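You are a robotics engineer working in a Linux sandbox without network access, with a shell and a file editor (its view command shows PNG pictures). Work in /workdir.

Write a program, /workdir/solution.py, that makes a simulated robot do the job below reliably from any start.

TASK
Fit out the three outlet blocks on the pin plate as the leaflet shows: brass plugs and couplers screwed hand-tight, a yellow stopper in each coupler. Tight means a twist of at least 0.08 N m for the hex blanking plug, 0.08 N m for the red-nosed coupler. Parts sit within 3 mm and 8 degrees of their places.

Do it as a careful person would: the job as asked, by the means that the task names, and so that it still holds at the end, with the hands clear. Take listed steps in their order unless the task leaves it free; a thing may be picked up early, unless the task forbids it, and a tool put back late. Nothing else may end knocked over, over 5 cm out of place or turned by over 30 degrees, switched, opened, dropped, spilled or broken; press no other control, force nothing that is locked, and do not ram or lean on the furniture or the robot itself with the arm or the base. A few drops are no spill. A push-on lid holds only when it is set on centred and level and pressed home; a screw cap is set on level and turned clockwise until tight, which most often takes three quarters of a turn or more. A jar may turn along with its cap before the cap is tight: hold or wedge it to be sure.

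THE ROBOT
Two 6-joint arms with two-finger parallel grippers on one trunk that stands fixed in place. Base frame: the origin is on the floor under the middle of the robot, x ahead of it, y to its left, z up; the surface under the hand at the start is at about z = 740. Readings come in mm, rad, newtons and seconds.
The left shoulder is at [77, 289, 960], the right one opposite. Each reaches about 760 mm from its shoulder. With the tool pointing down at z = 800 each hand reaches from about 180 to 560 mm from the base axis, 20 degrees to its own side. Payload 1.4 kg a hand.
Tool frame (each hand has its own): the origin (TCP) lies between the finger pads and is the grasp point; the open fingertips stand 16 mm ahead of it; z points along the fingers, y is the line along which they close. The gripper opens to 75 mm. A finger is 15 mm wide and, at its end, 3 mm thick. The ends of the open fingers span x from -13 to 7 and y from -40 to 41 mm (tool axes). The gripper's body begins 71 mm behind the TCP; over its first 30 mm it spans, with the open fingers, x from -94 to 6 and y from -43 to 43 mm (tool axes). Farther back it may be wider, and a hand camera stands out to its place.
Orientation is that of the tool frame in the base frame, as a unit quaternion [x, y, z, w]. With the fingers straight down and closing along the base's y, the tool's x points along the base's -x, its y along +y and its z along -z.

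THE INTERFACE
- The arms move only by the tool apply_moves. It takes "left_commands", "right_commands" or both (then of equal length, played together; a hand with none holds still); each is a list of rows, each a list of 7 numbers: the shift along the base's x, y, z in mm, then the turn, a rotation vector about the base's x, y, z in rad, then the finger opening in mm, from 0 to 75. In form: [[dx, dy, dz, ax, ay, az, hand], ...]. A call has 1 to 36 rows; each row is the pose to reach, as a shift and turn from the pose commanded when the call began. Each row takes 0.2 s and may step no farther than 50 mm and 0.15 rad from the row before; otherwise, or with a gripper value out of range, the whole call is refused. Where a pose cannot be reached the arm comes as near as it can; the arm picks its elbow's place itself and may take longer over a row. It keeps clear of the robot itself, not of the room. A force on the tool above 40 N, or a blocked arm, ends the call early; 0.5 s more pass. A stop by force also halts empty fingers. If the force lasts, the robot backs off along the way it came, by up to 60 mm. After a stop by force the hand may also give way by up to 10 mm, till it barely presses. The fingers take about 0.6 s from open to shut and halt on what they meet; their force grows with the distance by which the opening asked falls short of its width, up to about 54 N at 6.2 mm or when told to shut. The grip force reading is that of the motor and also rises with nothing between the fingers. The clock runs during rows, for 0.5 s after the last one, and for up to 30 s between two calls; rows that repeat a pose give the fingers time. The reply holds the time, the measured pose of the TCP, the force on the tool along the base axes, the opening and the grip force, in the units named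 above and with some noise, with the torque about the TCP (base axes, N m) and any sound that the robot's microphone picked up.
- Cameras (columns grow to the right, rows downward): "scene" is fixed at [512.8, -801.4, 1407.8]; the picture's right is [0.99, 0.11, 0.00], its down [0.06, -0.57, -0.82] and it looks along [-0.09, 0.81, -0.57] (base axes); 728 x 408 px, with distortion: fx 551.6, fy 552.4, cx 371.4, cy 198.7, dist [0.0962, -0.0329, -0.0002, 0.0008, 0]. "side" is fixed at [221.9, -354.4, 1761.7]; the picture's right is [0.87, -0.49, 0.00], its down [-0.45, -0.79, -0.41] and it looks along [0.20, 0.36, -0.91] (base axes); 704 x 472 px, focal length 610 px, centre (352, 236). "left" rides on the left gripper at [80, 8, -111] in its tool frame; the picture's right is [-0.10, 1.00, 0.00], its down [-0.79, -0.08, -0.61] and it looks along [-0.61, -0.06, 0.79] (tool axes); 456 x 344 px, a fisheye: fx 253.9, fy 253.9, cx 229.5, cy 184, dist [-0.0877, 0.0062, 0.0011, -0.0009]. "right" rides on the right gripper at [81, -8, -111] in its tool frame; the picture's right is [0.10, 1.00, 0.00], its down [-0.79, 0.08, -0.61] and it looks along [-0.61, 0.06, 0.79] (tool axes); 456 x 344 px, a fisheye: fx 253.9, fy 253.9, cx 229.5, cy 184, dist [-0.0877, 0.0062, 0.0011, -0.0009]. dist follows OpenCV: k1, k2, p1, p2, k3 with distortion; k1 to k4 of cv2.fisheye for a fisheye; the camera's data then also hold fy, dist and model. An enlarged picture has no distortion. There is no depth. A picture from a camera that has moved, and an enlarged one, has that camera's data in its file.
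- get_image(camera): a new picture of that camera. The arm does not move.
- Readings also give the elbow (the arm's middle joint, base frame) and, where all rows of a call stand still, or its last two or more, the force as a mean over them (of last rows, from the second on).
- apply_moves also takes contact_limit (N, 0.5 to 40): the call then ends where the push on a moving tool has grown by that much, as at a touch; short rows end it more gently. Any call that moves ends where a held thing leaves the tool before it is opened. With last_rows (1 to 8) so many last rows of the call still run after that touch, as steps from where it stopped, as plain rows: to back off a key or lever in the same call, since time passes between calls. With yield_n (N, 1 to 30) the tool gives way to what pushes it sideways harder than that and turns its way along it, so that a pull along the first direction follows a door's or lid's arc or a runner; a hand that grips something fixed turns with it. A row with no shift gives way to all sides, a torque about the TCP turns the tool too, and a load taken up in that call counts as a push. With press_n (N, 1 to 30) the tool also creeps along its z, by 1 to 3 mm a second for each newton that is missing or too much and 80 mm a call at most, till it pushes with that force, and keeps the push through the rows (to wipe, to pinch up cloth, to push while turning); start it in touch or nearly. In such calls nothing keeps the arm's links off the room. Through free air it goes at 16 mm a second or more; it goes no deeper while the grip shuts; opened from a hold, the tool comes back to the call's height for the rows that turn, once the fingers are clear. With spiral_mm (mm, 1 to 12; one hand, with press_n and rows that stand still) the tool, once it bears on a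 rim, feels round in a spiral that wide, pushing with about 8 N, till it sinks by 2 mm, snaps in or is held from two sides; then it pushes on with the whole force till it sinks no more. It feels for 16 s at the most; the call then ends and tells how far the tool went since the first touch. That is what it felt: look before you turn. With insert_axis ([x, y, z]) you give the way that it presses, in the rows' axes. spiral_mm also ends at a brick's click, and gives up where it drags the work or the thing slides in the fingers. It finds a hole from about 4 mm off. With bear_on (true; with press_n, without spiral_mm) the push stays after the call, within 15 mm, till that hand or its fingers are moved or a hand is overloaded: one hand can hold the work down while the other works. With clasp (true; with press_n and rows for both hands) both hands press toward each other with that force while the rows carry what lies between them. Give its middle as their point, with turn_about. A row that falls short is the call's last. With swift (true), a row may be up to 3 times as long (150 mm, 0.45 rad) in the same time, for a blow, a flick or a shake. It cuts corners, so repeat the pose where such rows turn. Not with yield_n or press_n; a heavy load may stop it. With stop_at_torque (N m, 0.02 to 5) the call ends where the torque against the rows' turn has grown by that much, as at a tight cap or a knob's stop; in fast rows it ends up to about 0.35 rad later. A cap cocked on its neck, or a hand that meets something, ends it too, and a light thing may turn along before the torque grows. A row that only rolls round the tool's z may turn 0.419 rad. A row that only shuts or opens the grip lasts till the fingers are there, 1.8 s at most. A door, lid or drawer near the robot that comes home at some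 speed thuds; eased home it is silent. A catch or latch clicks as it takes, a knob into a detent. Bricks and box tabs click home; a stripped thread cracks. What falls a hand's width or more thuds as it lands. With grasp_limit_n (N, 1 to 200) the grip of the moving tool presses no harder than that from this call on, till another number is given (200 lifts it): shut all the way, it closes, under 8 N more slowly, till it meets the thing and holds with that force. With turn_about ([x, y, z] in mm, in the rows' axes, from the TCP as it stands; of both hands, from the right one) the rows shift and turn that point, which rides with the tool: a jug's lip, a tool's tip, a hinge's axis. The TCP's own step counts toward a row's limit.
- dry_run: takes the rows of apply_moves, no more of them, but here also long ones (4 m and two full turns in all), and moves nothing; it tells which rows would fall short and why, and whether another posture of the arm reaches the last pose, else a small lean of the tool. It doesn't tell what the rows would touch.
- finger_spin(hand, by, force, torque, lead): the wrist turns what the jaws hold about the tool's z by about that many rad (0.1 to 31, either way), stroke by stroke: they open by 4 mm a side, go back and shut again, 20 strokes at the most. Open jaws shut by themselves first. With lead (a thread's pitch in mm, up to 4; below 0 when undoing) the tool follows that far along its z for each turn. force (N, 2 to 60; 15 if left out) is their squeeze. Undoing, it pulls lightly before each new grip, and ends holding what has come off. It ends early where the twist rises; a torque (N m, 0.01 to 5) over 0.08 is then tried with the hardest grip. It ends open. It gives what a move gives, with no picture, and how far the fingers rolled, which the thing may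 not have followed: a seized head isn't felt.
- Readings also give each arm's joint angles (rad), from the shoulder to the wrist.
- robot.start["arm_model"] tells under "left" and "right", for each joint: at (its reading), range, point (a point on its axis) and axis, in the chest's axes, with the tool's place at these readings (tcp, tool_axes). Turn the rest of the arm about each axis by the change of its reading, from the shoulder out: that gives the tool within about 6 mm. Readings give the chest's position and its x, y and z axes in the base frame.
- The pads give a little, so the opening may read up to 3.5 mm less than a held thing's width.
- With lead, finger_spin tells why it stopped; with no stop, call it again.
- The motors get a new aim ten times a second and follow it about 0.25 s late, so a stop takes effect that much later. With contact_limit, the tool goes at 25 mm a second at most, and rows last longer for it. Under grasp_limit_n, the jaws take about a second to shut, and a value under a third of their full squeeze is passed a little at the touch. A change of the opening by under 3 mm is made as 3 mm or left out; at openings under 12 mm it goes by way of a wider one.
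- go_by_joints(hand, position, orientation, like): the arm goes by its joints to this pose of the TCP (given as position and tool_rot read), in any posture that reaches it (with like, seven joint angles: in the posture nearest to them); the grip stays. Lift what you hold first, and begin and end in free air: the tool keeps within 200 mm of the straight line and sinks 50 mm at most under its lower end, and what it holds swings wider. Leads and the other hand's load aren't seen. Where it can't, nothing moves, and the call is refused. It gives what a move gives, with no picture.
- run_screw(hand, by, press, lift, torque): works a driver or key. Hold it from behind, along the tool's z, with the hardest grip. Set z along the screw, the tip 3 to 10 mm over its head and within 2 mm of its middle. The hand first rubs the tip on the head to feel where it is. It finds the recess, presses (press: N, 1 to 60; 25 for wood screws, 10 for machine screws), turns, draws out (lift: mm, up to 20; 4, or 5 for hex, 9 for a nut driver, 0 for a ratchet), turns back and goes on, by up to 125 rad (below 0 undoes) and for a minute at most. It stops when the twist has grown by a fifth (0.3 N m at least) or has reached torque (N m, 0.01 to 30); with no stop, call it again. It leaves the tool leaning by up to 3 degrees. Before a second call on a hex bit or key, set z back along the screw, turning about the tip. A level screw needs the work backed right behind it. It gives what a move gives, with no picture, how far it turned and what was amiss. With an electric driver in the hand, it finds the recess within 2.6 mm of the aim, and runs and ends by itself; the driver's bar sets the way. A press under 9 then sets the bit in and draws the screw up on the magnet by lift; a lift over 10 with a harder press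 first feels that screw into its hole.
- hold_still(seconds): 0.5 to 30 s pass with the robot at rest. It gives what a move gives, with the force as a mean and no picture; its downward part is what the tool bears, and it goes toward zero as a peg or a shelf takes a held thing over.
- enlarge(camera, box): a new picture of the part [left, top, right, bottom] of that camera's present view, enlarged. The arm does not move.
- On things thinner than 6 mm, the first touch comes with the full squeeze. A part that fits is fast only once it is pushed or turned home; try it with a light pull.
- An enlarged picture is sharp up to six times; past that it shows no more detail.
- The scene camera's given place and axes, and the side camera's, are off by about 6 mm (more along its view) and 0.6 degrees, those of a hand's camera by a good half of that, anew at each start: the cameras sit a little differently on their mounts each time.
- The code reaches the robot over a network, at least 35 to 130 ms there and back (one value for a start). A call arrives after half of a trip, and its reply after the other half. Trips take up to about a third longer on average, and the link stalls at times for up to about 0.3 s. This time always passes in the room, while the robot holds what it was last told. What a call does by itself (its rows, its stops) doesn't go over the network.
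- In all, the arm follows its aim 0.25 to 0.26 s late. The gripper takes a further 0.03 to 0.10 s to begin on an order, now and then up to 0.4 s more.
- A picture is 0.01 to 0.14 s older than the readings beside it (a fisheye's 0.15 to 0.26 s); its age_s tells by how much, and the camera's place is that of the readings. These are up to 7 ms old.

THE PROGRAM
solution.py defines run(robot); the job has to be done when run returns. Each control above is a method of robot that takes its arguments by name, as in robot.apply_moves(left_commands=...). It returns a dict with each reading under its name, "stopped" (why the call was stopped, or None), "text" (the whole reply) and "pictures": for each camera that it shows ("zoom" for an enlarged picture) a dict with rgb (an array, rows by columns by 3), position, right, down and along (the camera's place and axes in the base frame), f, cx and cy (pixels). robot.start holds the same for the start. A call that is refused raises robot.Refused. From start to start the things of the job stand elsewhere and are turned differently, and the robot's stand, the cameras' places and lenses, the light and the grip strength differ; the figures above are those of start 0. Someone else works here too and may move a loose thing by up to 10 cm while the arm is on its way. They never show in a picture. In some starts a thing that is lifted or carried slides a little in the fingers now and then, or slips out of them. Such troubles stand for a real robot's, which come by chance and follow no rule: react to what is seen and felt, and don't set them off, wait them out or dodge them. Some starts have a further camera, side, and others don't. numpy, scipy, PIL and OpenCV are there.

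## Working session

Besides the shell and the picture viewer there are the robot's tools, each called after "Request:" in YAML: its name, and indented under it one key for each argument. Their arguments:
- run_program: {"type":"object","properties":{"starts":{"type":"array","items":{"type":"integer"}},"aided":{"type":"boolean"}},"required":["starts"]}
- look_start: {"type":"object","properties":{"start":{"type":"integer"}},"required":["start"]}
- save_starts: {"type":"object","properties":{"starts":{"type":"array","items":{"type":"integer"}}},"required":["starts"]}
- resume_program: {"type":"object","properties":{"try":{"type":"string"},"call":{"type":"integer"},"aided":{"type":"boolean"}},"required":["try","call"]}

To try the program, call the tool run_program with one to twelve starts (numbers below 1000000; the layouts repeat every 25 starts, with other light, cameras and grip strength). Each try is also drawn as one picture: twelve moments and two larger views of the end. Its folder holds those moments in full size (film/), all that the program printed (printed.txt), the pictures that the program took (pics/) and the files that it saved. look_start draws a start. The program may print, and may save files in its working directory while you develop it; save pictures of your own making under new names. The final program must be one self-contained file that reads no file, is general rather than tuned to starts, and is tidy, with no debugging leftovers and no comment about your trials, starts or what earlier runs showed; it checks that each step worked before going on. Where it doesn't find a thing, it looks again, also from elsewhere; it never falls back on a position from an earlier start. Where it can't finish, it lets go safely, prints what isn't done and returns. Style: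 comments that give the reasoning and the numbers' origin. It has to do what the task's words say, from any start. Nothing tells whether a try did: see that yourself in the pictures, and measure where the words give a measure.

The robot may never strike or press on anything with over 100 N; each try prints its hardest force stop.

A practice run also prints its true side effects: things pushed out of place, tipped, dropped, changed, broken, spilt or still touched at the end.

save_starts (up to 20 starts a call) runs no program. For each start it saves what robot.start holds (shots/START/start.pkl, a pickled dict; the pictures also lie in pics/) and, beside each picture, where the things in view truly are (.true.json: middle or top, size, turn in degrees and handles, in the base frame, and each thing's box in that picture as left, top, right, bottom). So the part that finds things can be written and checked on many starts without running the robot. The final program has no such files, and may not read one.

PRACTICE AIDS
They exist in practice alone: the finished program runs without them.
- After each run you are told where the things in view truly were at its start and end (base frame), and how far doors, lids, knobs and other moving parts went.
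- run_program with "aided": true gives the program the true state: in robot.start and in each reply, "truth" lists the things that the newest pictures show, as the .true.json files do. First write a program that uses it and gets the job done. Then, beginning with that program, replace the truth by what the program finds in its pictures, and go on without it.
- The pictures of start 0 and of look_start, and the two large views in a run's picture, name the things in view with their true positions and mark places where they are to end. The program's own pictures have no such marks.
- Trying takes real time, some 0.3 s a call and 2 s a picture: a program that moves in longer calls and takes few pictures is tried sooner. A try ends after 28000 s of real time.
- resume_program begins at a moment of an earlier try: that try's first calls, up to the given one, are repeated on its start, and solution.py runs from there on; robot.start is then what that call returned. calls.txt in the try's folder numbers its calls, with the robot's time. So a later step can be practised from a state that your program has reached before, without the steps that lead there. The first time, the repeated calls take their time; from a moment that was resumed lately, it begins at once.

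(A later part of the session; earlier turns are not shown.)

```bash
cd /workdir && cat dev/src/40_arm* dev/src/45_scene*
```

```text
# ---------------------------------------------------------------- an arm

OPEN = 75.0
PINCH = np.array([0.0, 0, 11])  # things are gripped 5 mm from the fingertips, as most of them lie low
# A finger's sections from tip to root: z, x from, x to, thickness (tool axes).
FINGER = np.array([[16, -6, 6.3, 3], [-10, -30, 6.3, 7], [-33, -51, 6.3, 15], [-44, -66, 6.3, 19], [-54, -95, 6.3, 22],
                   [-71, -95, 6.3, 22]])
BODY = lattice([-94, 7], [-45, 45], [-60, -101])


def finger_points(opening, side, grow=0.0):
    return np.array([[x, side * (opening / 2 + y), z + grow] for z, x0, x1, thick in FINGER
                     for x in (x0 - grow, x1 + grow) for y in (-grow, thick + grow)])


def fingertip_edges(opening):
    """The fingertips' outline as the hand camera sees it: the pad's slant and end, the tip and the back."""
    rows = []
    for side in (-1, 1):
        corners = np.array([[-21, 0, -1.6], [-6, 0, 14.4], [5.8, 0, 14.4], [5.8, 1.2, 14.4], [6.2, 1.6, 14.9],
                            [6.2, 2.7, 14.9], [6.3, 3.25, 12.4], [6.3, 6.6, -7.6]])
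        corners = (corners + opening / 2 * Y) * [1, side, 1]
        for i, outwards, spacing in ((0, -side * Y, 1.5), (1, -side * Y, 1), (2, Z + X, 0.25), (4, Z + X, 0.25),
                                     (6, side * Y, 1.2)):
            rows.append(line_edges(corners[i], corners[i + 1], outwards, spacing))
    return np.concatenate(rows)


def with_midpoints(points):
    """A convex body's corners and points between them, since a fisheye bends its edges."""
    return ((points[:, None] + points[None]) / 2).reshape(-1, 3)


def grown(kind, by):
    return kind.hull + by * unit(kind.hull - kind.centre)


class Arm:
    """Moves one arm in the board's frame.

    The readings are the motors'. A Kalman filter, fed by the hand camera's pictures of the bench, keeps what
    separates them from the truth: an offset per joint, the place of the arm's foot, and a rest that belongs to
    the present posture and fades as the arm moves on.
    """

    DOUBT = np.r_[np.array([2, 3, 4, 4, 3, 3]) * DEG, 30, 30, 20, 0.7 * DEG, 0.7 * DEG, 3 * DEG]
    REST = np.r_[1.0, 1.0, 0.7, 0.25 * DEG, 0.25 * DEG, 0.2 * DEG]
    FRICTION = np.array([0.15, 0.60, 0.35, 0.30, 0.30, 0.35]) * DEG  # it leaves each joint this far behind its aim
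    STIFFNESS = np.array([80, 80, 80, 10, 10, 10])  # N m for each rad that a joint is short of its aim

    def __init__(self, robot, hand):
        self.robot, self.hand, self.side = robot, hand, SIDE[hand]
        self.q = None
        self.read(robot.start)
        self.lens = robot.start["pictures"][hand]
        axes = Rotation.from_matrix(np.c_[self.lens["right"], self.lens["down"], self.lens["along"]]).as_matrix()
        self.mount = inv(forward(self.side, self.q)) @ pose(axes, self.lens["position"])
        self.foot = np.eye(4)
        self.errors = np.zeros(18)
        self.doubt = np.diag(np.r_[self.DOUBT, self.REST] ** 2)
        self.aim, self.grip = self.q.copy(), OPEN
        self.bias, self.way = np.zeros(6), np.zeros(6)
        self.lost_aim = False
        self.cargo, self.held = None, None  # the kind of thing in the fingers, and its pose in the tool's frame

    # ---- where it is

    def read(self, reply):
        last = self.q
        turn = Rotation.from_quat(reply[self.hand + "_tool_rot"]).as_matrix()
        self.q = inverse(self.side, pose(turn, reply[self.hand + "_position"]))
        self.opening = reply[self.hand + "_grip_width"]
        self.reply = reply  #D
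        if last is not None:
            kept = np.exp(-np.abs(self.q - last).sum() / 0.8 - 0.03)
            fade = np.r_[np.ones(12), np.full(6, kept)]
            self.errors *= fade
            self.doubt = self.doubt * np.outer(fade, fade) + np.diag(np.r_[np.zeros(12), (1 - kept ** 2) * self.REST ** 2])

    def shaken(self):
        """Contact takes up the play in the joints, by millimetres that no reading shows."""
        self.doubt[12:, 12:] += np.diag((2.5 * self.REST) ** 2)

    def mounting(self, errors):
        pivot = pose(p=shoulder(self.side))
        return self.foot @ pivot @ step(errors[6:12]) @ inv(pivot)

    def tool_at(self, q, errors=None):
        errors = self.errors if errors is None else errors
        return self.mounting(errors) @ forward(self.side, q + errors[:6]) @ step(errors[12:])

    @property
    def tool(self):
        return self.tool_at(self.q)

    def joints_for(self, T):
        return inverse(self.side, inv(self.mounting(self.errors)) @ T @ inv(step(self.errors[12:]))) - self.errors[:6]

    # ---- looking

    def picture(self):
        return Picture(self.robot.get_image(camera=self.hand)["pictures"][self.hand], self.tool @ self.mount)

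    def enlarged(self, point, radius):
        """An enlarged picture of a ball round a point."""
        wide = Picture(self.lens, self.tool @ self.mount)
        centre = wide.project(point)
        if not wide.sees(centre):
            raise Trouble("a place to be looked at is out of view")
        half = max(radius * wide.scale(point), 38)  # a smaller box would be enlarged beyond sharpness
        box = np.r_[np.maximum(centre - half, 0), np.minimum(centre + half, wide.size)].round().astype(int).tolist()
        return Picture(self.robot.enlarge(camera=self.hand, box=box)["pictures"]["zoom"], wide.eye)

    def masked(self, picture):
        for body in (BODY, finger_points(self.opening, 1, 2), finger_points(self.opening, -1, 2)):
            picture.hide(apply(inv(self.mount), with_midpoints(body)))
        return picture

    def locate(self, pictures, outline=bench_edges):
        """Corrects the tool's pose, and the pictures' with it, by known edges in them."""
        eye = self.tool @ self.mount
        J = slopes(lambda errors: gap(eye, self.tool_at(self.q, errors) @ self.mount), self.errors, np.full(18, 1e-4))[1]
        prior = J @ self.doubt @ J.T
        # The bench is fitted in the expected camera's frame, so its motion there is the camera's, reversed.
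        for picture in pictures:
            picture.eye = np.eye(4)
            if self.cargo:
                picture.hide(apply(inv(self.mount) @ self.held, grown(self.cargo, 1.5)))
        pixels = 3 * np.sqrt(np.trace(prior[:3, :3]) + 200 ** 2 * np.trace(prior[3:, 3:])) * pictures[0].focal[0] / 200
        reaches = [reach for reach in (30, 18, 10) if reach < 1.3 * pixels] + [6, 4, 3]
        fit = Fit(pictures, lambda point: moved_edges(inv(eye), outline(apply(eye, point))), np.eye(4),
                  np.linalg.cholesky(prior), reaches)
        good = fit.count >= 40 and fit.share > 0.4
        before = self.tool  #D
        if good:
            gain = self.doubt @ J.T @ np.linalg.inv(prior)
            self.errors = self.errors + gain @ gap(fit.pose, np.eye(4))
            self.doubt = self.doubt - gain @ (prior - fit.spread) @ gain.T + np.diag(np.r_[np.zeros(12), self.REST / 6] ** 2)
        for picture in pictures:
            picture.eye = self.tool @ self.mount
        log('      locate', self.hand, good, fit.count, fit.share, 'surprise', fit.surprise, 'moved', apply(self.tool, PINCH) - apply(before, PINCH))  #D
        keep('locate', self, pictures[0], ok=good)  #D
        return good

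    def find_fingers(self):
        """Corrects the camera's place on the hand by where the open fingertips show."""
        mount = self.mount
        for picture, doubt, reaches in ((self.picture(), 4, (16, 12, 8, 5, 3, 2)),
                                        (self.enlarged(apply(self.tool, 5 * Z), 55), 1, (5, 3, 3))):
            picture.eye = mount
            fit = Fit([picture], lambda _: fingertip_edges(self.opening), np.eye(4), doubt * np.eye(6)[:, :3], reaches)
            log('  fingers', fit.count, fit.share, fit.pose[:3, 3])  #D
            if fit.share < 0.5:
                return False
            mount = inv(fit.pose) @ mount
        self.mount = mount
        return True

    def find_board(self):
        picture = self.masked(self.picture())
        eyes = [inv(board) @ picture.eye for board in board_guesses(picture)]
        picture.eye = np.eye(4)
        # A camera that is 6 degrees off still looks at the board, so the doubt is a turn about it as well as a shift.
        fits = [(Fit([picture], lambda point: moved_edges(inv(eye), bench_edges(apply(eye, point))), np.eye(4),
                     np.diag(np.r_[20, 20, 20, np.full(3, 4 * DEG)]), (30, 24, 18, 12, 8, 5, 3, 3)), eye) for eye in eyes]
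        log('  board', [(fit.count, round(fit.share, 2)) for fit, eye in fits])  #D
        fits = [(fit, eye) for fit, eye in fits if fit.count >= 120 and fit.share > 0.5]
        if not fits:
            return False
        fit, eye = max(fits, key=lambda pair: pair[0].count)
        # First the foot is set so that the tool is roughly right; the filter then shares out what is left.
        tool, read = eye @ inv(self.mount @ fit.pose), forward(self.side, self.q)
        turn = rot(heading((tool[:3, :3] @ read[:3, :3].T)[:, 0]) * Z)
        self.foot = pose(turn, (tool[:3, 3] - turn @ read[:3, 3]) * [1, 1, 0])
        self.errors, self.doubt = np.zeros(18), np.diag(np.r_[self.DOUBT, self.REST] ** 2)
        for _ in range(4):
            now = self.tool
            J = slopes(lambda errors: gap(now, self.tool_at(self.q, errors)), self.errors, np.full(18, 1e-4))[1]
            gain = self.doubt @ J.T @ np.linalg.inv(J @ self.doubt @ J.T)
            self.errors = gain @ (gap(now, tool) + J @ self.errors)
        self.doubt = self.doubt - 0.995 * gain @ J @ self.doubt
        return self.locate([picture])

    # ---- moving

    def strain(self, q, force, point):
        """How far the aims must lead the joints for a point of the tool to exert a force."""
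        J = slopes(lambda q: apply(self.tool_at(q), point), q, np.full(6, 1e-4))[1]
        return J.T @ force / 1000 / self.STIFFNESS

    def send(self, aims, **options):
        """Plays joint aims as rows. Gives whether they ran to their end; a stop that was not asked for is trouble."""
        steps = [self.aim]
        for aim in aims:
            x = gap(forward(self.side, steps[-1]), forward(self.side, aim))
            count = int(max(distance(x[:3]) / 46, distance(x[3:]) / 0.14)) + 1
            steps += list(np.linspace(steps[-1], aim, count + 1)[1:])
        for first in range(1, len(steps), 36):
            start = forward(self.side, self.aim)
            rows = [[*(T[:3, 3] - start[:3, 3]), *rotvec(T[:3, :3] @ start[:3, :3].T), self.grip]
                    for T in forward(self.side, np.array(steps[first:first + 36]))]
            reply = self.robot.apply_moves(**{self.hand + "_commands": np.round(rows, 5).tolist()}, **options)
            self.read(reply)
            self.aim = steps[first:first + 36][-1]
            heard(self, reply)  #D
            if reply["stopped"] is not None:
                self.aim, self.lost_aim = self.q.copy(), True
                if "stop_at_torque" not in options:
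                    raise Trouble(f"the arm stopped: {reply['stopped']}")
                return False
        return True

    def follow(self, path, force=0 * Z, rest=2, **options):
        """Runs through joint angles, each joint led by what friction and load keep it behind, and by what makes
        the held thing's underside exert a force."""
        aims, last = [], self.q
        for q in path:
            self.way = np.where(np.abs(q - last) > 0.02 * DEG, np.sign(q - last), self.way)
            aims.append(q + self.bias + self.way * self.FRICTION)
            if self.cargo:
                aims[-1] += self.strain(q, force + self.cargo.weight * Z, self.held[:3, 3])
            last = q
        return self.send(aims + aims[-1:] * rest, **options)

    def paced(self, path_at, speed):
        """Samples a path of joint angles over 0..1 into rows, easing in and out. Speed is in mm a row."""
        shares = np.linspace(0, 1, 25)
        poses = forward(self.side, np.array([path_at(share) for share in shares]))
        gaps = np.array([gap(a, b) for a, b in zip(poses, poses[1:])])
        lengths = np.r_[0, np.cumsum(np.maximum(distance(gaps[:, :3]), 330 * distance(gaps[:, 3:])) + 1e-6)]
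        t = np.linspace(0, 1, int(np.ceil(1.3 * lengths[-1] / speed)) + 2)[1:]
        eased = t - 0.3 * np.sin(2 * np.pi * t) / (2 * np.pi)
        return [path_at(share) for share in np.interp(eased * lengths[-1], lengths, shares)]

    def sweep(self, path_at, speed=34):
        """A long move through free air. What it leaves over tells how the aims are off."""
        self.follow(self.paced(path_at, speed))
        short = path_at(1) - self.q
        if self.lost_aim:
            self.aim, self.lost_aim = self.aim - short, False
        elif np.abs(short).max() < 2 * DEG:
            self.bias += 0.2 * short
        log('      swept', self.hand, 'q', np.degrees(self.q).round(), 'short', np.degrees(short), 't', self.reply['time_s'])  #D

    def swing(self, q):
        start = self.q
        self.sweep(lambda share: start + share * (q - start))

    def line(self, *poses, speed=15):
        """Goes straight from pose to pose."""
        poses = (self.tool, *poses)

        def path_at(share):
            leg = min(int(share * (len(poses) - 1)), len(poses) - 2)
            return self.joints_for(blend(poses[leg], poses[leg + 1], share * (len(poses) - 1) - leg))
        self.follow(self.paced(path_at, speed))

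    def bear(self, q, force):
        """Aims at joint angles such that the held thing's underside exerts a force there."""
        aim = q + self.bias + self.strain(q, force + self.cargo.weight * Z, self.held[:3, 3])
        self.send([*np.linspace(self.aim, aim, 4)[1:], aim])

    def set_grip(self, opening, force=200):
        self.grip = opening
        self.send([self.aim] * 2, grasp_limit_n=force)


# ---------------------------------------------------------------- the scene and its dangers

# The robot's deck juts out over the table's edge: its front, underside and top in the base frame.
DECK_FRONT, DECK_LOW, DECK_TOP = 168.0, 798.0, 852.0
# The leaflet on its easel: half its width, its height, and how far it leans back for each mm of that.
LEAFLET_HALF, LEAFLET_HEIGHT, LEAFLET_SLANT = 210.0, 265.0, np.tan(35 * DEG)
WORK_AREA = (-215, 215, -420, 420)  # the board and a hand's width round it


class Thing:
    def __init__(self, kind, T, likeness):
        self.kind, self.pose, self.likeness, self.fitted = kind, T, likeness, False

    @property
    def centre(self):
        return apply(self.pose, self.kind.centre)

    def covers(self, eye, point):
        """Whether the line of sight to a point runs through it, or close by."""
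        return distance(np.cross(apply(self.pose, self.kind.core) - eye, unit(point - eye))).min() < 1.3 * self.kind.radius + 5

    def overlaps(self, other):
        cores = apply(self.pose, self.kind.core)[:, None], apply(other.pose, other.kind.core)
        return distance(*cores).min() < 0.75 * (self.kind.radius + other.kind.radius)


class Scene:
    def __init__(self):
        self.things = []
        self.base = np.eye(4)  # the robot's base in the board's frame
        # Till it is seen, the leaflet is taken to stand all along the far side of the work area.
        self.leaflet, self.leaflet_half = pose(p=(WORK_AREA[1] - 15, 0, TABLE_TOP)), np.inf

    def add(self, thing):
        """Of two things in one place, the likelier one is kept."""
        rivals = [other for other in self.things if other.overlaps(thing)]
        if all(not other.fitted and other.likeness < thing.likeness for other in rivals) or thing.fitted:
            self.things = [other for other in self.things if other.fitted or other not in rivals] + [thing]

    def loose(self, kind):
        return [thing for thing in self.things if thing.kind is kind and not thing.fitted]

    def missing(self):
        return [kind for kind in KINDS if sum(thing.kind is kind for thing in self.things) < len(SEATS)]

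    def behind_deck(self, eyes, points):
        a, b = (np.asarray(p) @ self.base[:3, :3] - self.base[:3, 3] @ self.base[:3, :3] for p in (eyes, points))
        share = np.clip((a[..., 2] - DECK_TOP) / np.maximum(a[..., 2] - b[..., 2], 1), 0, 1)
        return a[..., 0] + share * (b[..., 0] - a[..., 0]) < DECK_FRONT + 4

    def above(self, tools, height):
        """Tool poses drawn back from the bench. They keep to the pads' plane, and veer from the deck where it is near."""
        nearness = ramp(apply(inv(self.base), tools[..., :3, 3])[..., :1], DECK_FRONT + 80, DECK_FRONT + 40)
        way, closing = height * Z + 0.8 * nearness * max(height - 12, 0) * self.base[:3, 0], tools[..., :3, 1]
        return shifted(tools, way - closing * (way * closing).sum(-1, keepdims=True))

    def find_leaflet(self, pictures):
        """Finds the leaflet's lower edge: paper above it, wood before it."""
        x, y, yaw = lattice(np.arange(170, 330, 4), np.arange(-200, 201, 20), np.arange(-15, 16, 1.5) * DEG).T
        feet = pose(rot(yaw[:, None] * Z), np.c_[x, y, TABLE_TOP + 0 * x])
        edge = np.linspace(-LEAFLET_HALF, LEAFLET_HALF, 21)[:, None] * Y
        scores = np.zeros(len(feet))
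        for picture in pictures:
            paper = ramp(picture.shades[..., 0] - picture.shades[..., 2], 0.6, 0.4)
            above, before = (picture.project(apply(feet, edge + offset)) for offset in ([4, 0, 6], [-7, 0, 0]))
            scores += ((sample(paper, above) - sample(paper, before) - 0.3) * picture.sees(above) * picture.sees(before)).sum(1)
        log('  leaflet', scores.max(), feet[scores.argmax()][:3, 3], np.degrees(yaw[scores.argmax()]))  #D
        if scores.max() > 8:
            self.leaflet, self.leaflet_half = feet[scores.argmax()], LEAFLET_HALF + 20


def hand_points(shut, wide):
    """Points on the hand, as its fingers move between two openings, each with the room that it needs.

    The fingertips are placed by sight and may come near; farther back, errors grow.
    """
    points = []
    for z in (16, 8, 0, -10, -21, -33, -44, -54):
        x0, x1, thick = (np.interp(-z, -FINGER[:, 0], FINGER[:, i]) for i in (1, 2, 3))
        section = np.r_[lattice(np.linspace(x0, x1, int((x1 - x0) / 15) + 2), [wide / 2 + thick], [z]),
                        lattice([x0, x1], [shut / 2], [z])]
        points += [np.c_[section * [1, side, 1], np.full(len(section), (16 - z) / 15)] for side in (-1, 1)]
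    half = max(45, wide / 2 + 22)
    points += [lattice(np.linspace(-95, 7, 8), [-half, half], [-71, -101], [6]),
               lattice([-95, 7], np.linspace(-half, half, 7)[1:-1], [-71, -101], [6])]
    points += [lattice([x], [-22, 0, 22], [z], [6]) for x, z in ((102, -123), (89.5, -107), (72, -121), (85, -138))]  # camera
    points += [lattice([25, 42, 58], [-10, 10], [-115], [6]), lattice([-44], [0], [-130, -166, -240], [45])]  # bracket, wrist
    return np.concatenate(points)


class Relief:
    """The heights of the bench and of what stands about, to rate poses of the hand by.

    Things `without` are left out; those `underfoot` count as bench, which the fingertips may all but touch.
    """

    CELL, CORNER, SHAPE = 2, np.array([-280, -560]), (380, 560)
    REACHES = np.array([0, 2, 4, 8, 12, 16, 24, 34, 50, 70], np.float32)
    PLACES = np.concatenate([np.indices(SHAPE).transpose(1, 2, 0) * CELL + CORNER, np.zeros(SHAPE + (1,))], -1)
    GROUND = ground(PLACES).astype(np.float32)

    def __init__(self, scene, without=(), underfoot=()):
        self.scene = scene
        x, y, _ = apply(inv(scene.leaflet), self.PLACES).transpose(2, 0, 1)
        heights = (TABLE_TOP + np.minimum(x / LEAFLET_SLANT, LEAFLET_HEIGHT)) * (x > 0) * (np.abs(y) < scene.leaflet_half)
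        # Nothing is sought beyond the work area, so things of a hand's height are taken to stand there.
        heights = np.maximum(heights, (TABLE_TOP + 120) * (np.abs(self.PLACES[..., 1]) > WORK_AREA[3] + 60)).astype(np.float32)
        floor = self.GROUND.copy()
        for thing in scene.things:
            if thing not in without:
                hull, target = apply(thing.pose, thing.kind.hull), floor if thing in underfoot else heights
                outline = cv2.convexHull(np.c_[self.cells(hull)[::-1]].astype(np.int32))
                np.maximum(target, cv2.fillConvexPoly(np.zeros_like(target), outline, hull[:, 2].max()), out=target)
        self.floor = np.max([self.spread(floor, reach) - 2 * reach for reach in (0, 2, 4)], 0)  # steps get a steep skirt
        levels = [heights]
        for growth in np.diff(self.REACHES):
            levels.append(self.spread(levels[-1], growth))
        self.levels = np.stack(levels, -1)

    def spread(self, heights, reach):
        return cv2.dilate(heights, cv2.getStructuringElement(cv2.MORPH_ELLIPSE, (2 * int(reach / self.CELL) + 1,) * 2))

    def cells(self, points):
        return tuple(np.clip((points[..., i] - self.CORNER[i]) / self.CELL + 0.5, 0, self.SHAPE[i] - 1).astype(int) for i in (0, 1))

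    def room(self, points):
        """How far points are from what stands about, sideways or upwards."""
        return np.minimum(points[..., 2:].astype(np.float32) - self.levels[self.cells(points)], self.REACHES).max(-1)

    def deck_room(self, tools, body):
        x, z = ((inv(self.scene.base) @ tools)[:, ::2, :] @ np.c_[body[:, :3], np.ones(len(body))].T).transpose(1, 0, 2)
        return (np.maximum(x - DECK_FRONT, np.maximum(z - DECK_TOP, DECK_LOW - z)) - body[:, 3]).min(1)

    def danger(self, tools, body):
        """For each tool pose: about 1 where the points of `body` have little room to spare, and 20 where they strike."""
        dangers = np.zeros(len(tools))
        for first in range(0, len(tools), 1000):
            points = apply(tools[first:first + 1000], body[:, :3])
            floor = (points[..., 2] - self.floor[self.cells(points)] - body[:, 3]).min(1)
            room = np.minimum((self.room(points) - body[:, 3]).min(1), self.deck_room(tools[first:first + 1000], body))
            dangers[first:first + 1000] = 1.5 * np.exp(np.minimum(-floor / 1.5, 20)) + 12 * np.exp(-room / 3)
        return dangers
```

```bash
cd /workdir && cat dev/src/50_planning* dev/hooks.py dev/build.py dev/s1.py dev/lib.py
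```

```text
# ---------------------------------------------------------------- planning
# The hand cannot stand a lying part up in its port in one go, and not every port is in reach of the arm that can
# pick it. So a thing may be put down and gripped anew. Costs are on the scale of `Relief.danger`.

HOVER = 70  # the height from which a place is looked at and approached
HOPELESS = 25
STROKE = 8  # of the 24 spins: two flats of a hexagon
SPINS = pose(rot(round_about(24)[:, None] * Z))


class Slot:
    """Where a thing belongs: its pose there is `home`, and on its way down it first touches `depth` higher."""

    # The thread is 7.5 mm long, the stopper's stem 8; the pins stand 9 mm above the seat.
    PLACES = {BLOCK: (0 * Z, 9), PLUG: (BLOCK.PORTS[0] - 7.5 * Z, 7.5), COUPLER: (BLOCK.PORTS[1] - 7.5 * Z, 7.5),
              STOPPER: (BLOCK.PORTS[1] + (COUPLER.length - 7.5 - 8) * Z, 8)}

    def __init__(self, kind, seat):
        place, self.depth = self.PLACES[kind]
        self.kind, self.seat, self.home = kind, seat, seat @ pose(p=place)
        self.mouth = self.home[:3, 3] + self.depth * Z
        self.threaded = kind in (PLUG, COUPLER)
        self.bearers = {BLOCK: (), STOPPER: (BLOCK, COUPLER)}.get(kind, (BLOCK,))
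        self.thing = None

    def __str__(self):
        return f"the {self.kind.name} of the {('right', 'middle', 'left')[1 + int(np.sign(self.seat[1, 3]))]} outlet"

    def stack(self, scene):
        """The fitted things on which this one is to sit."""
        return [thing for thing in scene.things
                if thing.fitted and thing.kind in self.bearers and abs(thing.pose[1, 3] - self.seat[1, 3]) < BLOCK.radius]


def grips(kind):
    """The poses in the tool's frame in which a thing can be held: by its sides at any lean, or by its ends."""
    leaning = tool_turn(0, round_about(72)).transpose(0, 2, 1)
    if kind is BLOCK:
        leaning = leaning[leaning[:, 2, 2] < -0.4]
        return placed(np.r_[leaning, leaning @ rot(np.pi * Z)], kind.pinch, PINCH)
    # Fingers that come from its underside take it 5 mm sooner, for a part on its head has its grip right on the bench.
    sideways = placed(leaning @ rot(np.pi / 2 * Z), kind.pinch, PINCH) @ pose(p=np.outer(2.5 * (1 + leaning[:, 2, 2]), Z))
    # A long part that lies by a step of the bench may leave room for the fingers only lower down.
    lower = [sideways[np.abs(leaning[:, 2, 2]) < 0.8][::2] @ pose(p=by * Z) for by in np.arange(11, kind.pinch[2] - 10, 11)]
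    return np.concatenate([sideways, *lower, placed(rot(np.outer([-1, 1], np.pi / 2 * X)), kind.centre, PINCH)])


def grip_width(kind, held):
    return np.where(np.abs(held[..., 1, 2]) > 0.7, kind.length, kind.width)


def grip_opening(kind, held):
    """9 mm to spare on each side is twice what the hand misses its place by."""
    return np.minimum(grip_width(kind, held) + 18, OPEN)


def squared(kind, T):
    """A resting thing's pose without the noise in its tilt; for a lying part, rolled so that its y axis is level."""
    axis = T[:3, 2]
    if abs(axis[2]) > 0.99:
        return turned(T, np.cross(axis, np.sign(axis[2]) * Z), apply(T, kind.centre))
    if kind is BLOCK or abs(axis[2]) > 0.8:
        return T
    level = unit(np.cross(Z, axis))
    return pose(np.c_[np.cross(level, axis), level, axis], T[:3, 3])


def grounded(kind, R, spot):
    """The pose in which a thing with the turn R touches the bench, its centre over a spot."""
    return placed(R, kind.centre, spot - ((kind.hull - kind.centre) @ R[2]).min() * Z)


def levelled(kind, T):
    """The pose into which a thing drops when it is let go at T, on level ground."""
    centre, axis = apply(T, kind.centre), T[:3, 2]
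    to = np.sign(axis[2]) * Z if abs(axis[2]) > 0.8 else unit(axis * [1, 1, 0])
    return grounded(kind, rot(np.cross(axis, to)) @ T[:3, :3], np.r_[centre[:2], ground(centre)])


def rate(arm, relief, kind, poses, helds):
    """The costs and the tool's poses for holding a thing at each of `poses` in each of the ways `helds`."""
    tools = poses[..., None, :, :] @ inv(helds)
    costs = np.full(tools.shape[:-2], np.inf)
    for width in np.unique(grip_width(kind, helds)):
        alike = grip_width(kind, helds) == width
        open_to = np.nonzero(alike & (tools[..., 2, 2] < -0.4) & (np.abs(tools[..., 2, 1]) < 0.6))
        low = tools[open_to]
        high = relief.scene.above(low, HOVER)
        room = np.minimum(joint_room(arm.joints_for(low)), joint_room(arm.joints_for(high)))
        open_to, low, high, room = tuple(i[room > 0] for i in open_to), low[room > 0], high[room > 0], room[room > 0]
        body = hand_points(width, grip_opening(kind, helds[alike][0]))
        deck = np.minimum(relief.deck_room(relief.scene.above(low, HOVER / 3), body),
                          relief.deck_room(high, hand_points(width, OPEN)))
        unseen = relief.scene.behind_deck((high @ arm.mount)[:, :3, 3], low[:, :3, 3] - 10 * relief.scene.base[:3, 0])
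        # Besides danger: joints near their limits, a strong lean, and above all a cant, with one finger low.
        costs[open_to] = (relief.danger(low, body) + 12 * np.exp(-deck / 3) + 6 * unseen + 4.5 * np.exp(-room / 0.06)
                          + 0.4 * low[:, 2, 0] ** 2 + 10 * low[:, 2, 1] ** 2 + 0.5 * (width != kind.width))
    return costs, tools


class Plan:
    """The cheapest ways into a slot, by either arm and over any rests on the bench."""

    REGRIP = 2.5

    def __init__(self, scene, arms, slot):
        self.scene, self.slot, self.kind = scene, slot, slot.kind
        self.grips, self.spins = grips(self.kind), SPINS[:1] if self.kind is BLOCK else SPINS
        self.relief, self.slot_relief = Relief(scene), Relief(scene, underfoot=slot.stack(scene))
        postures = self.kind.postures(12)
        self.rests = np.array([grounded(self.kind, R, spot) for spot in self.spots() for R in postures[:1] + postures[-12:]])
        axes = self.grips[:, :3, 2]
        tilts = np.arccos(np.clip(axes @ axes.T, -1, 1))
        pinches = apply(inv(self.grips), PINCH[None])[:, 0]
        alike = (distance(pinches[:, None], pinches) < 2) & (self.grips[:, None, 1, 1] * self.grips[:, 1, 1] > -0.5)
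        tilting = np.where(alike & (tilts < 1.05 * self.kind.steady), (tilts / self.kind.steady) ** 2, np.inf)

        # Value iteration: `to_go` is what is left to pay for a thing at each rest, `in_hand` for one in each grip.
        taking = {arm: rate(arm, self.relief, self.kind, self.rests[:, None] @ self.spins, self.grips)[0].min(1) for arm in arms}
        leaving = {arm: (taking[arm][:, None] + tilting).min(2) + self.REGRIP for arm in arms}
        fitting = {arm: self.rate_fitting(arm, self.grips)[0].min(0) for arm in arms}
        self.to_go = np.full(len(self.rests), np.inf)
        for _ in range(5):
            self.in_hand = {arm: np.minimum(fitting[arm], (leaving[arm] + self.to_go[:, None]).min(0)) for arm in arms}
            self.to_go = np.min([(taking[arm] + self.in_hand[arm]).min(1) for arm in arms], 0)

    def spots(self):
        """Level places on the board and the rack, well away from other things and from each other."""
        places = lattice(np.arange(-126, 127, 14), np.arange(-300, 301, 14), [0])
        places[:, 2] = ground(places)
        under = places[:, None] + np.outer([0.5, 1], (self.kind.size + 6) * ring(round_about(12))).reshape(-1, 3)
        room = self.relief.room(places)
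        good = (ground(under, -4) == places[:, 2:]).all(1) & (room >= min(self.kind.size + 20, 70)) & (places[:, 2] < PLATE_TOP)
        spots = []
        for place in places[good][np.argsort(distance(places[good, :2]) - 3 * room[good])]:
            if all(distance(place, spot) > 55 for spot in spots):
                spots.append(place)
        return spots

    def rate_fitting(self, arm, helds):
        costs, tools = rate(arm, self.slot_relief, self.kind, self.slot.home @ self.spins, helds)
        # At a lean of about 0.3 rad the camera sees both the part's foot and the place it goes to.
        costs += ((np.arctan2(-tools[..., 2, 0], -tools[..., 2, 2]) - 0.3) / 0.35) ** 4
        if self.slot.threaded:
            costs = np.max([np.roll(costs, turn, 0) for turn in range(STROKE + 1)], 0)
        return costs, tools

    def pick(self, thing, arms, near=None):
        """The cost, the arm, the tool's pose and the grip for taking a thing; if possible with the tool turned as `near`."""
        T, relief = squared(self.kind, thing.pose), Relief(self.scene, without=[thing])
        if self.kind is BLOCK:
            # Pads that meet it askew roll it level with themselves.
            rolls = np.arange(-3, 4) * 10 * DEG
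            poses, askew = np.array([turned(T, roll * T[:3, 0], apply(T, BLOCK.pinch)) for roll in rolls]), (rolls / 0.2) ** 2
        else:
            poses, askew = T @ SPINS, (wrap(round_about(24), np.pi / 3) / 0.5) ** 2 * (self.kind is PLUG and abs(T[2, 2]) > 0.8)
        options = []
        for arm in arms:
            costs, tools = rate(arm, relief, self.kind, poses, self.grips)
            costs += askew[:, None] + self.in_hand[arm]
            change = 0 if near is None else np.minimum(distance(tools[..., :3, :3], near[:3, :3]).sum(-1) / 3, 1)
            best = np.unravel_index((costs + change).argmin(), costs.shape)
            options.append((costs[best], arm, tools[best], self.grips[best[1]]))
        return min(options, key=lambda option: option[0])

    def release(self, arm, may_fit=True):
        """For the thing that an arm holds: the cost, the tool's pose at letting go, and whether that is in the slot."""
        tilts = np.linspace(-1, 1, 5)
        helds = np.array([turned(arm.held, tilt * self.kind.steady * Y, PINCH) for tilt in tilts])
        costs, tools = rate(arm, self.relief, self.kind, self.rests[:, None] @ self.spins, helds)
        costs += tilts ** 2 + self.REGRIP + np.minimum(self.to_go, HOPELESS)[:, None, None]
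        best = np.unravel_index(costs.argmin(), costs.shape)
        centre = apply(self.rests[best[0]], self.kind.centre)
        rest = grounded(self.kind, (tools[best] @ arm.held)[:3, :3], np.r_[centre[:2], ground(centre)])
        fit_costs, fit_tools = self.rate_fitting(arm, arm.held[None])
        if may_fit and fit_costs.min() < costs[best]:
            return fit_costs.min(), fit_tools[fit_costs.argmin(), 0], True
        return costs[best], rest @ inv(arm.held), False
import pickle, time, base64
LOG = open('log.txt', 'w')
PICS, TRUTH, CLOCK = [], {}, [0.0]
KEY = {'twin': 'block', 'hex ': 'plug', 'red-': 'coupler', 'yell': 'stopper'}
BOARD0 = None
def log(*a):
    np.set_printoptions(precision=1, suppress=True, linewidth=220)
    print('%4d' % CLOCK[0], *[f'{x:.2f}' if isinstance(x, (float, np.floating)) else x for x in a], file=LOG, flush=True)
def keep(tag, A, P, **kw):
    d = dict(tag=tag, t=CLOCK[0], png=cv2.imencode('.png', P.rgb)[1], f=P.focal[0], fy=P.focal[1], cx=P.centre[0] + .5, cy=P.centre[1] + .5, eye=P.eye, tool=A.tool, mount=A.mount,
             opening=A.opening, hand=A.hand, cargo=A.cargo and A.cargo.name, held=A.held, q=A.q, truth=list(TRUTH.get('now', [])), board=BOARD0, clear=cv2.imencode('.png', P.clear)[1], **kw)
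    if P.warp is not None: d.update(model='fisheye', dist=list(P.warp[3::-1]))
    with open('kept.pkl', 'ab') as f: pickle.dump(d, f)
def heard(A, reply):
    CLOCK[0] = reply['time_s']
    lines = [l for l in reply['text'].split('\n') if 'sound' in l or 'hear' in l or 'short' in l or 'reach' in l]
    if lines or reply['stopped']: log('      !!', reply['stopped'], lines)
def true_near(point):
    ts = [t for t in TRUTH.get('now', []) if t['name'][:4] in KEY]
    if not ts or BOARD0 is None: return ''
    t = min(ts, key=lambda t: distance(np.array(t['centre']) - BOARD0, point))
    return '| true %s off %s yaw %d tilt %d' % (KEY[t['name'][:4]], np.round(point - np.array(t['centre']) + BOARD0, 1), t['yaw'], t['tilt'])
def describe(kind, T):
    c = apply(T, kind.centre)
    return '%s at %s tilt %.0f dir %.0f %s' % (kind.name, np.round(c, 1), np.degrees(np.arccos(np.clip(T[2, 2], -1, 1))), np.degrees(heading(T[:3, 0] if abs(T[2, 2]) > .8 else T[:3, 2])), true_near(c))
def angles(T): return 'yaw %.0f lean %.0f cant %.0f' % tuple(np.degrees([wrap(heading(T[:3, 1]) - np.pi / 2), np.arctan2(-T[2, 0], -T[2, 2]), np.arcsin(np.clip(T[2, 1], -1, 1))]))
def final_look(job, thing, tool):
    A = job.arm; job.look(); z = job.zoom(thing.centre, thing.kind.size + 12); s, T = follow_up(z, thing.kind, thing.pose, 7)
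    keep('final', A, z, kind=thing.kind.name, was=thing.pose, found=T, likeness=s)
    c = apply(inv(A.tool) @ T, thing.kind.centre) - apply(inv(tool), thing.centre)
    log('    final look', s, 'thing off in tool', c, describe(thing.kind, T))
class Spy:
    def __init__(s, robot):
        global BOARD0
        s.r, s.start, s.Refused, s.n = robot, robot.start, robot.Refused, 0
        for t in robot.start.get('truth', []):
            if 'board' in t['name']: BOARD0 = np.array(t['centre']) * [1, 1, 0]
            if 'leaflet' in t['name']: log('true leaflet', t['centre'], t['yaw'])
        log('true board', BOARD0)
    def __getattr__(s, name):
        def call(**kw):
            r = getattr(s.r, name)(**kw); s.n += 1
            if r.get('truth'): TRUTH['now'] = r['truth']
            return r
        return call
def checkpoint(job, name):
    state = dict(arms=[{k: (v.name if k == 'cargo' and v else v) for k, v in A.__dict__.items() if k not in ('robot', 'reply', 'lens')} for A in job.arms], active=job.arms.index(job.arm),
                 scene={k: v for k, v in job.scene.__dict__.items() if k != 'things'}, things=[dict(t.__dict__, kind=t.kind.name) for t in job.scene.things], board=BOARD0, n=job.arm.robot.n,
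                 slots=[s.thing and job.scene.things.index(s.thing) for s in job.slots])
    pickle.dump(state, open('%s.state' % name, 'wb')); log('checkpoint', name, 'after call', job.arm.robot.n)
def restore(robot):
    global BOARD0
    s = pickle.loads(base64.b64decode(STATE)); K = {k.name: k for k in KINDS}; BOARD0 = s['board']; robot.n = s['n'] + 2
    robot.start = dict(robot.start, pictures={h: robot.r.get_image(camera=h)['pictures'][h] for h in SIDE})
    job = Job(robot)
    for A, d in zip(job.arms, s['arms']): A.__dict__.update(d, cargo=K.get(d['cargo']))
    job.arm = job.arms[s['active']]; job.scene.__dict__.update(s['scene'])
    for d in s['things']:
        t = Thing(K[d['kind']], d['pose'], 0); t.__dict__.update(d, kind=K[d['kind']]); job.scene.things.append(t)
    for slot, i in zip(job.slots, s['slots']): slot.thing = None if i is None else job.scene.things[i]
    return job
"""build.py final | build.py [state] [extra.py ...]"""
import sys,glob,re,base64,os
s=''.join(open(p).read() for p in sorted(glob.glob('/workdir/dev/src/*.py')))
if sys.argv[1:]==['final']:
    s=''.join(l for l in s.splitlines(True) if not l.rstrip().endswith('#D'))
else:
    for extra in ['/workdir/dev/hooks.py']+sys.argv[1:]: s+='\n\n'+(('STATE = %r\n'%base64.b64encode(open(extra,'rb').read())) if extra.endswith('.state') else open(extra).read())
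open('/workdir/solution.py','w').write(s)
os.chdir('/tmp'); exec(compile(s,'solution.py','exec'),{'__name__':'x'})
Job.carry_on = lambda self: checkpoint(self, 'slot0')
import glob,pickle,json,sys
exec(compile(''.join(open(p).read() for p in sorted(glob.glob('/workdir/dev/src/*.py'))),'/workdir/dev/all.py','exec'))
open('/workdir/dev/all.py','w').write(''.join(open(p).read() for p in sorted(glob.glob('/workdir/dev/src/*.py'))))
np.set_printoptions(precision=2,suppress=True,linewidth=190)
def truth(s):
    T={}
    for f in glob.glob(f'/workdir/shots/{s}/pics/*.true.json'):
        for t in json.load(open(f))['things']: T[(t['name'],tuple(t['centre']))]=t
    return list(T.values())
def board_of(s): return np.array([t['centre'] for t in truth(s) if 'board' in t['name']][0])*[1,1,0]
class Still:
    class Refused(Exception): pass
    def __init__(s,n): s.start=pickle.load(open(f'/workdir/shots/{n}/start.pkl','rb'))
    def get_image(s,camera): return s.start
def save(name,ims,n=3):
    h=max(i.shape[0] for i in ims);w=max(i.shape[1] for i in ims)
    M=np.zeros((h*((len(ims)+n-1)//n),w*min(n,len(ims)),3),np.uint8)
    for k,i in enumerate(ims): M[h*(k//n):h*(k//n)+i.shape[0],w*(k%n):w*(k%n)+i.shape[1]]=i
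    cv2.imwrite(name,M[...,::-1])
def dots(im,uv,c=(255,0,0),r=0):
    for u in np.atleast_2d(uv):
        if np.isfinite(u).all() and np.abs(u).max()<5000: cv2.circle(im,(int(round(u[0])),int(round(u[1]))),r,c,-1)
    return im
```

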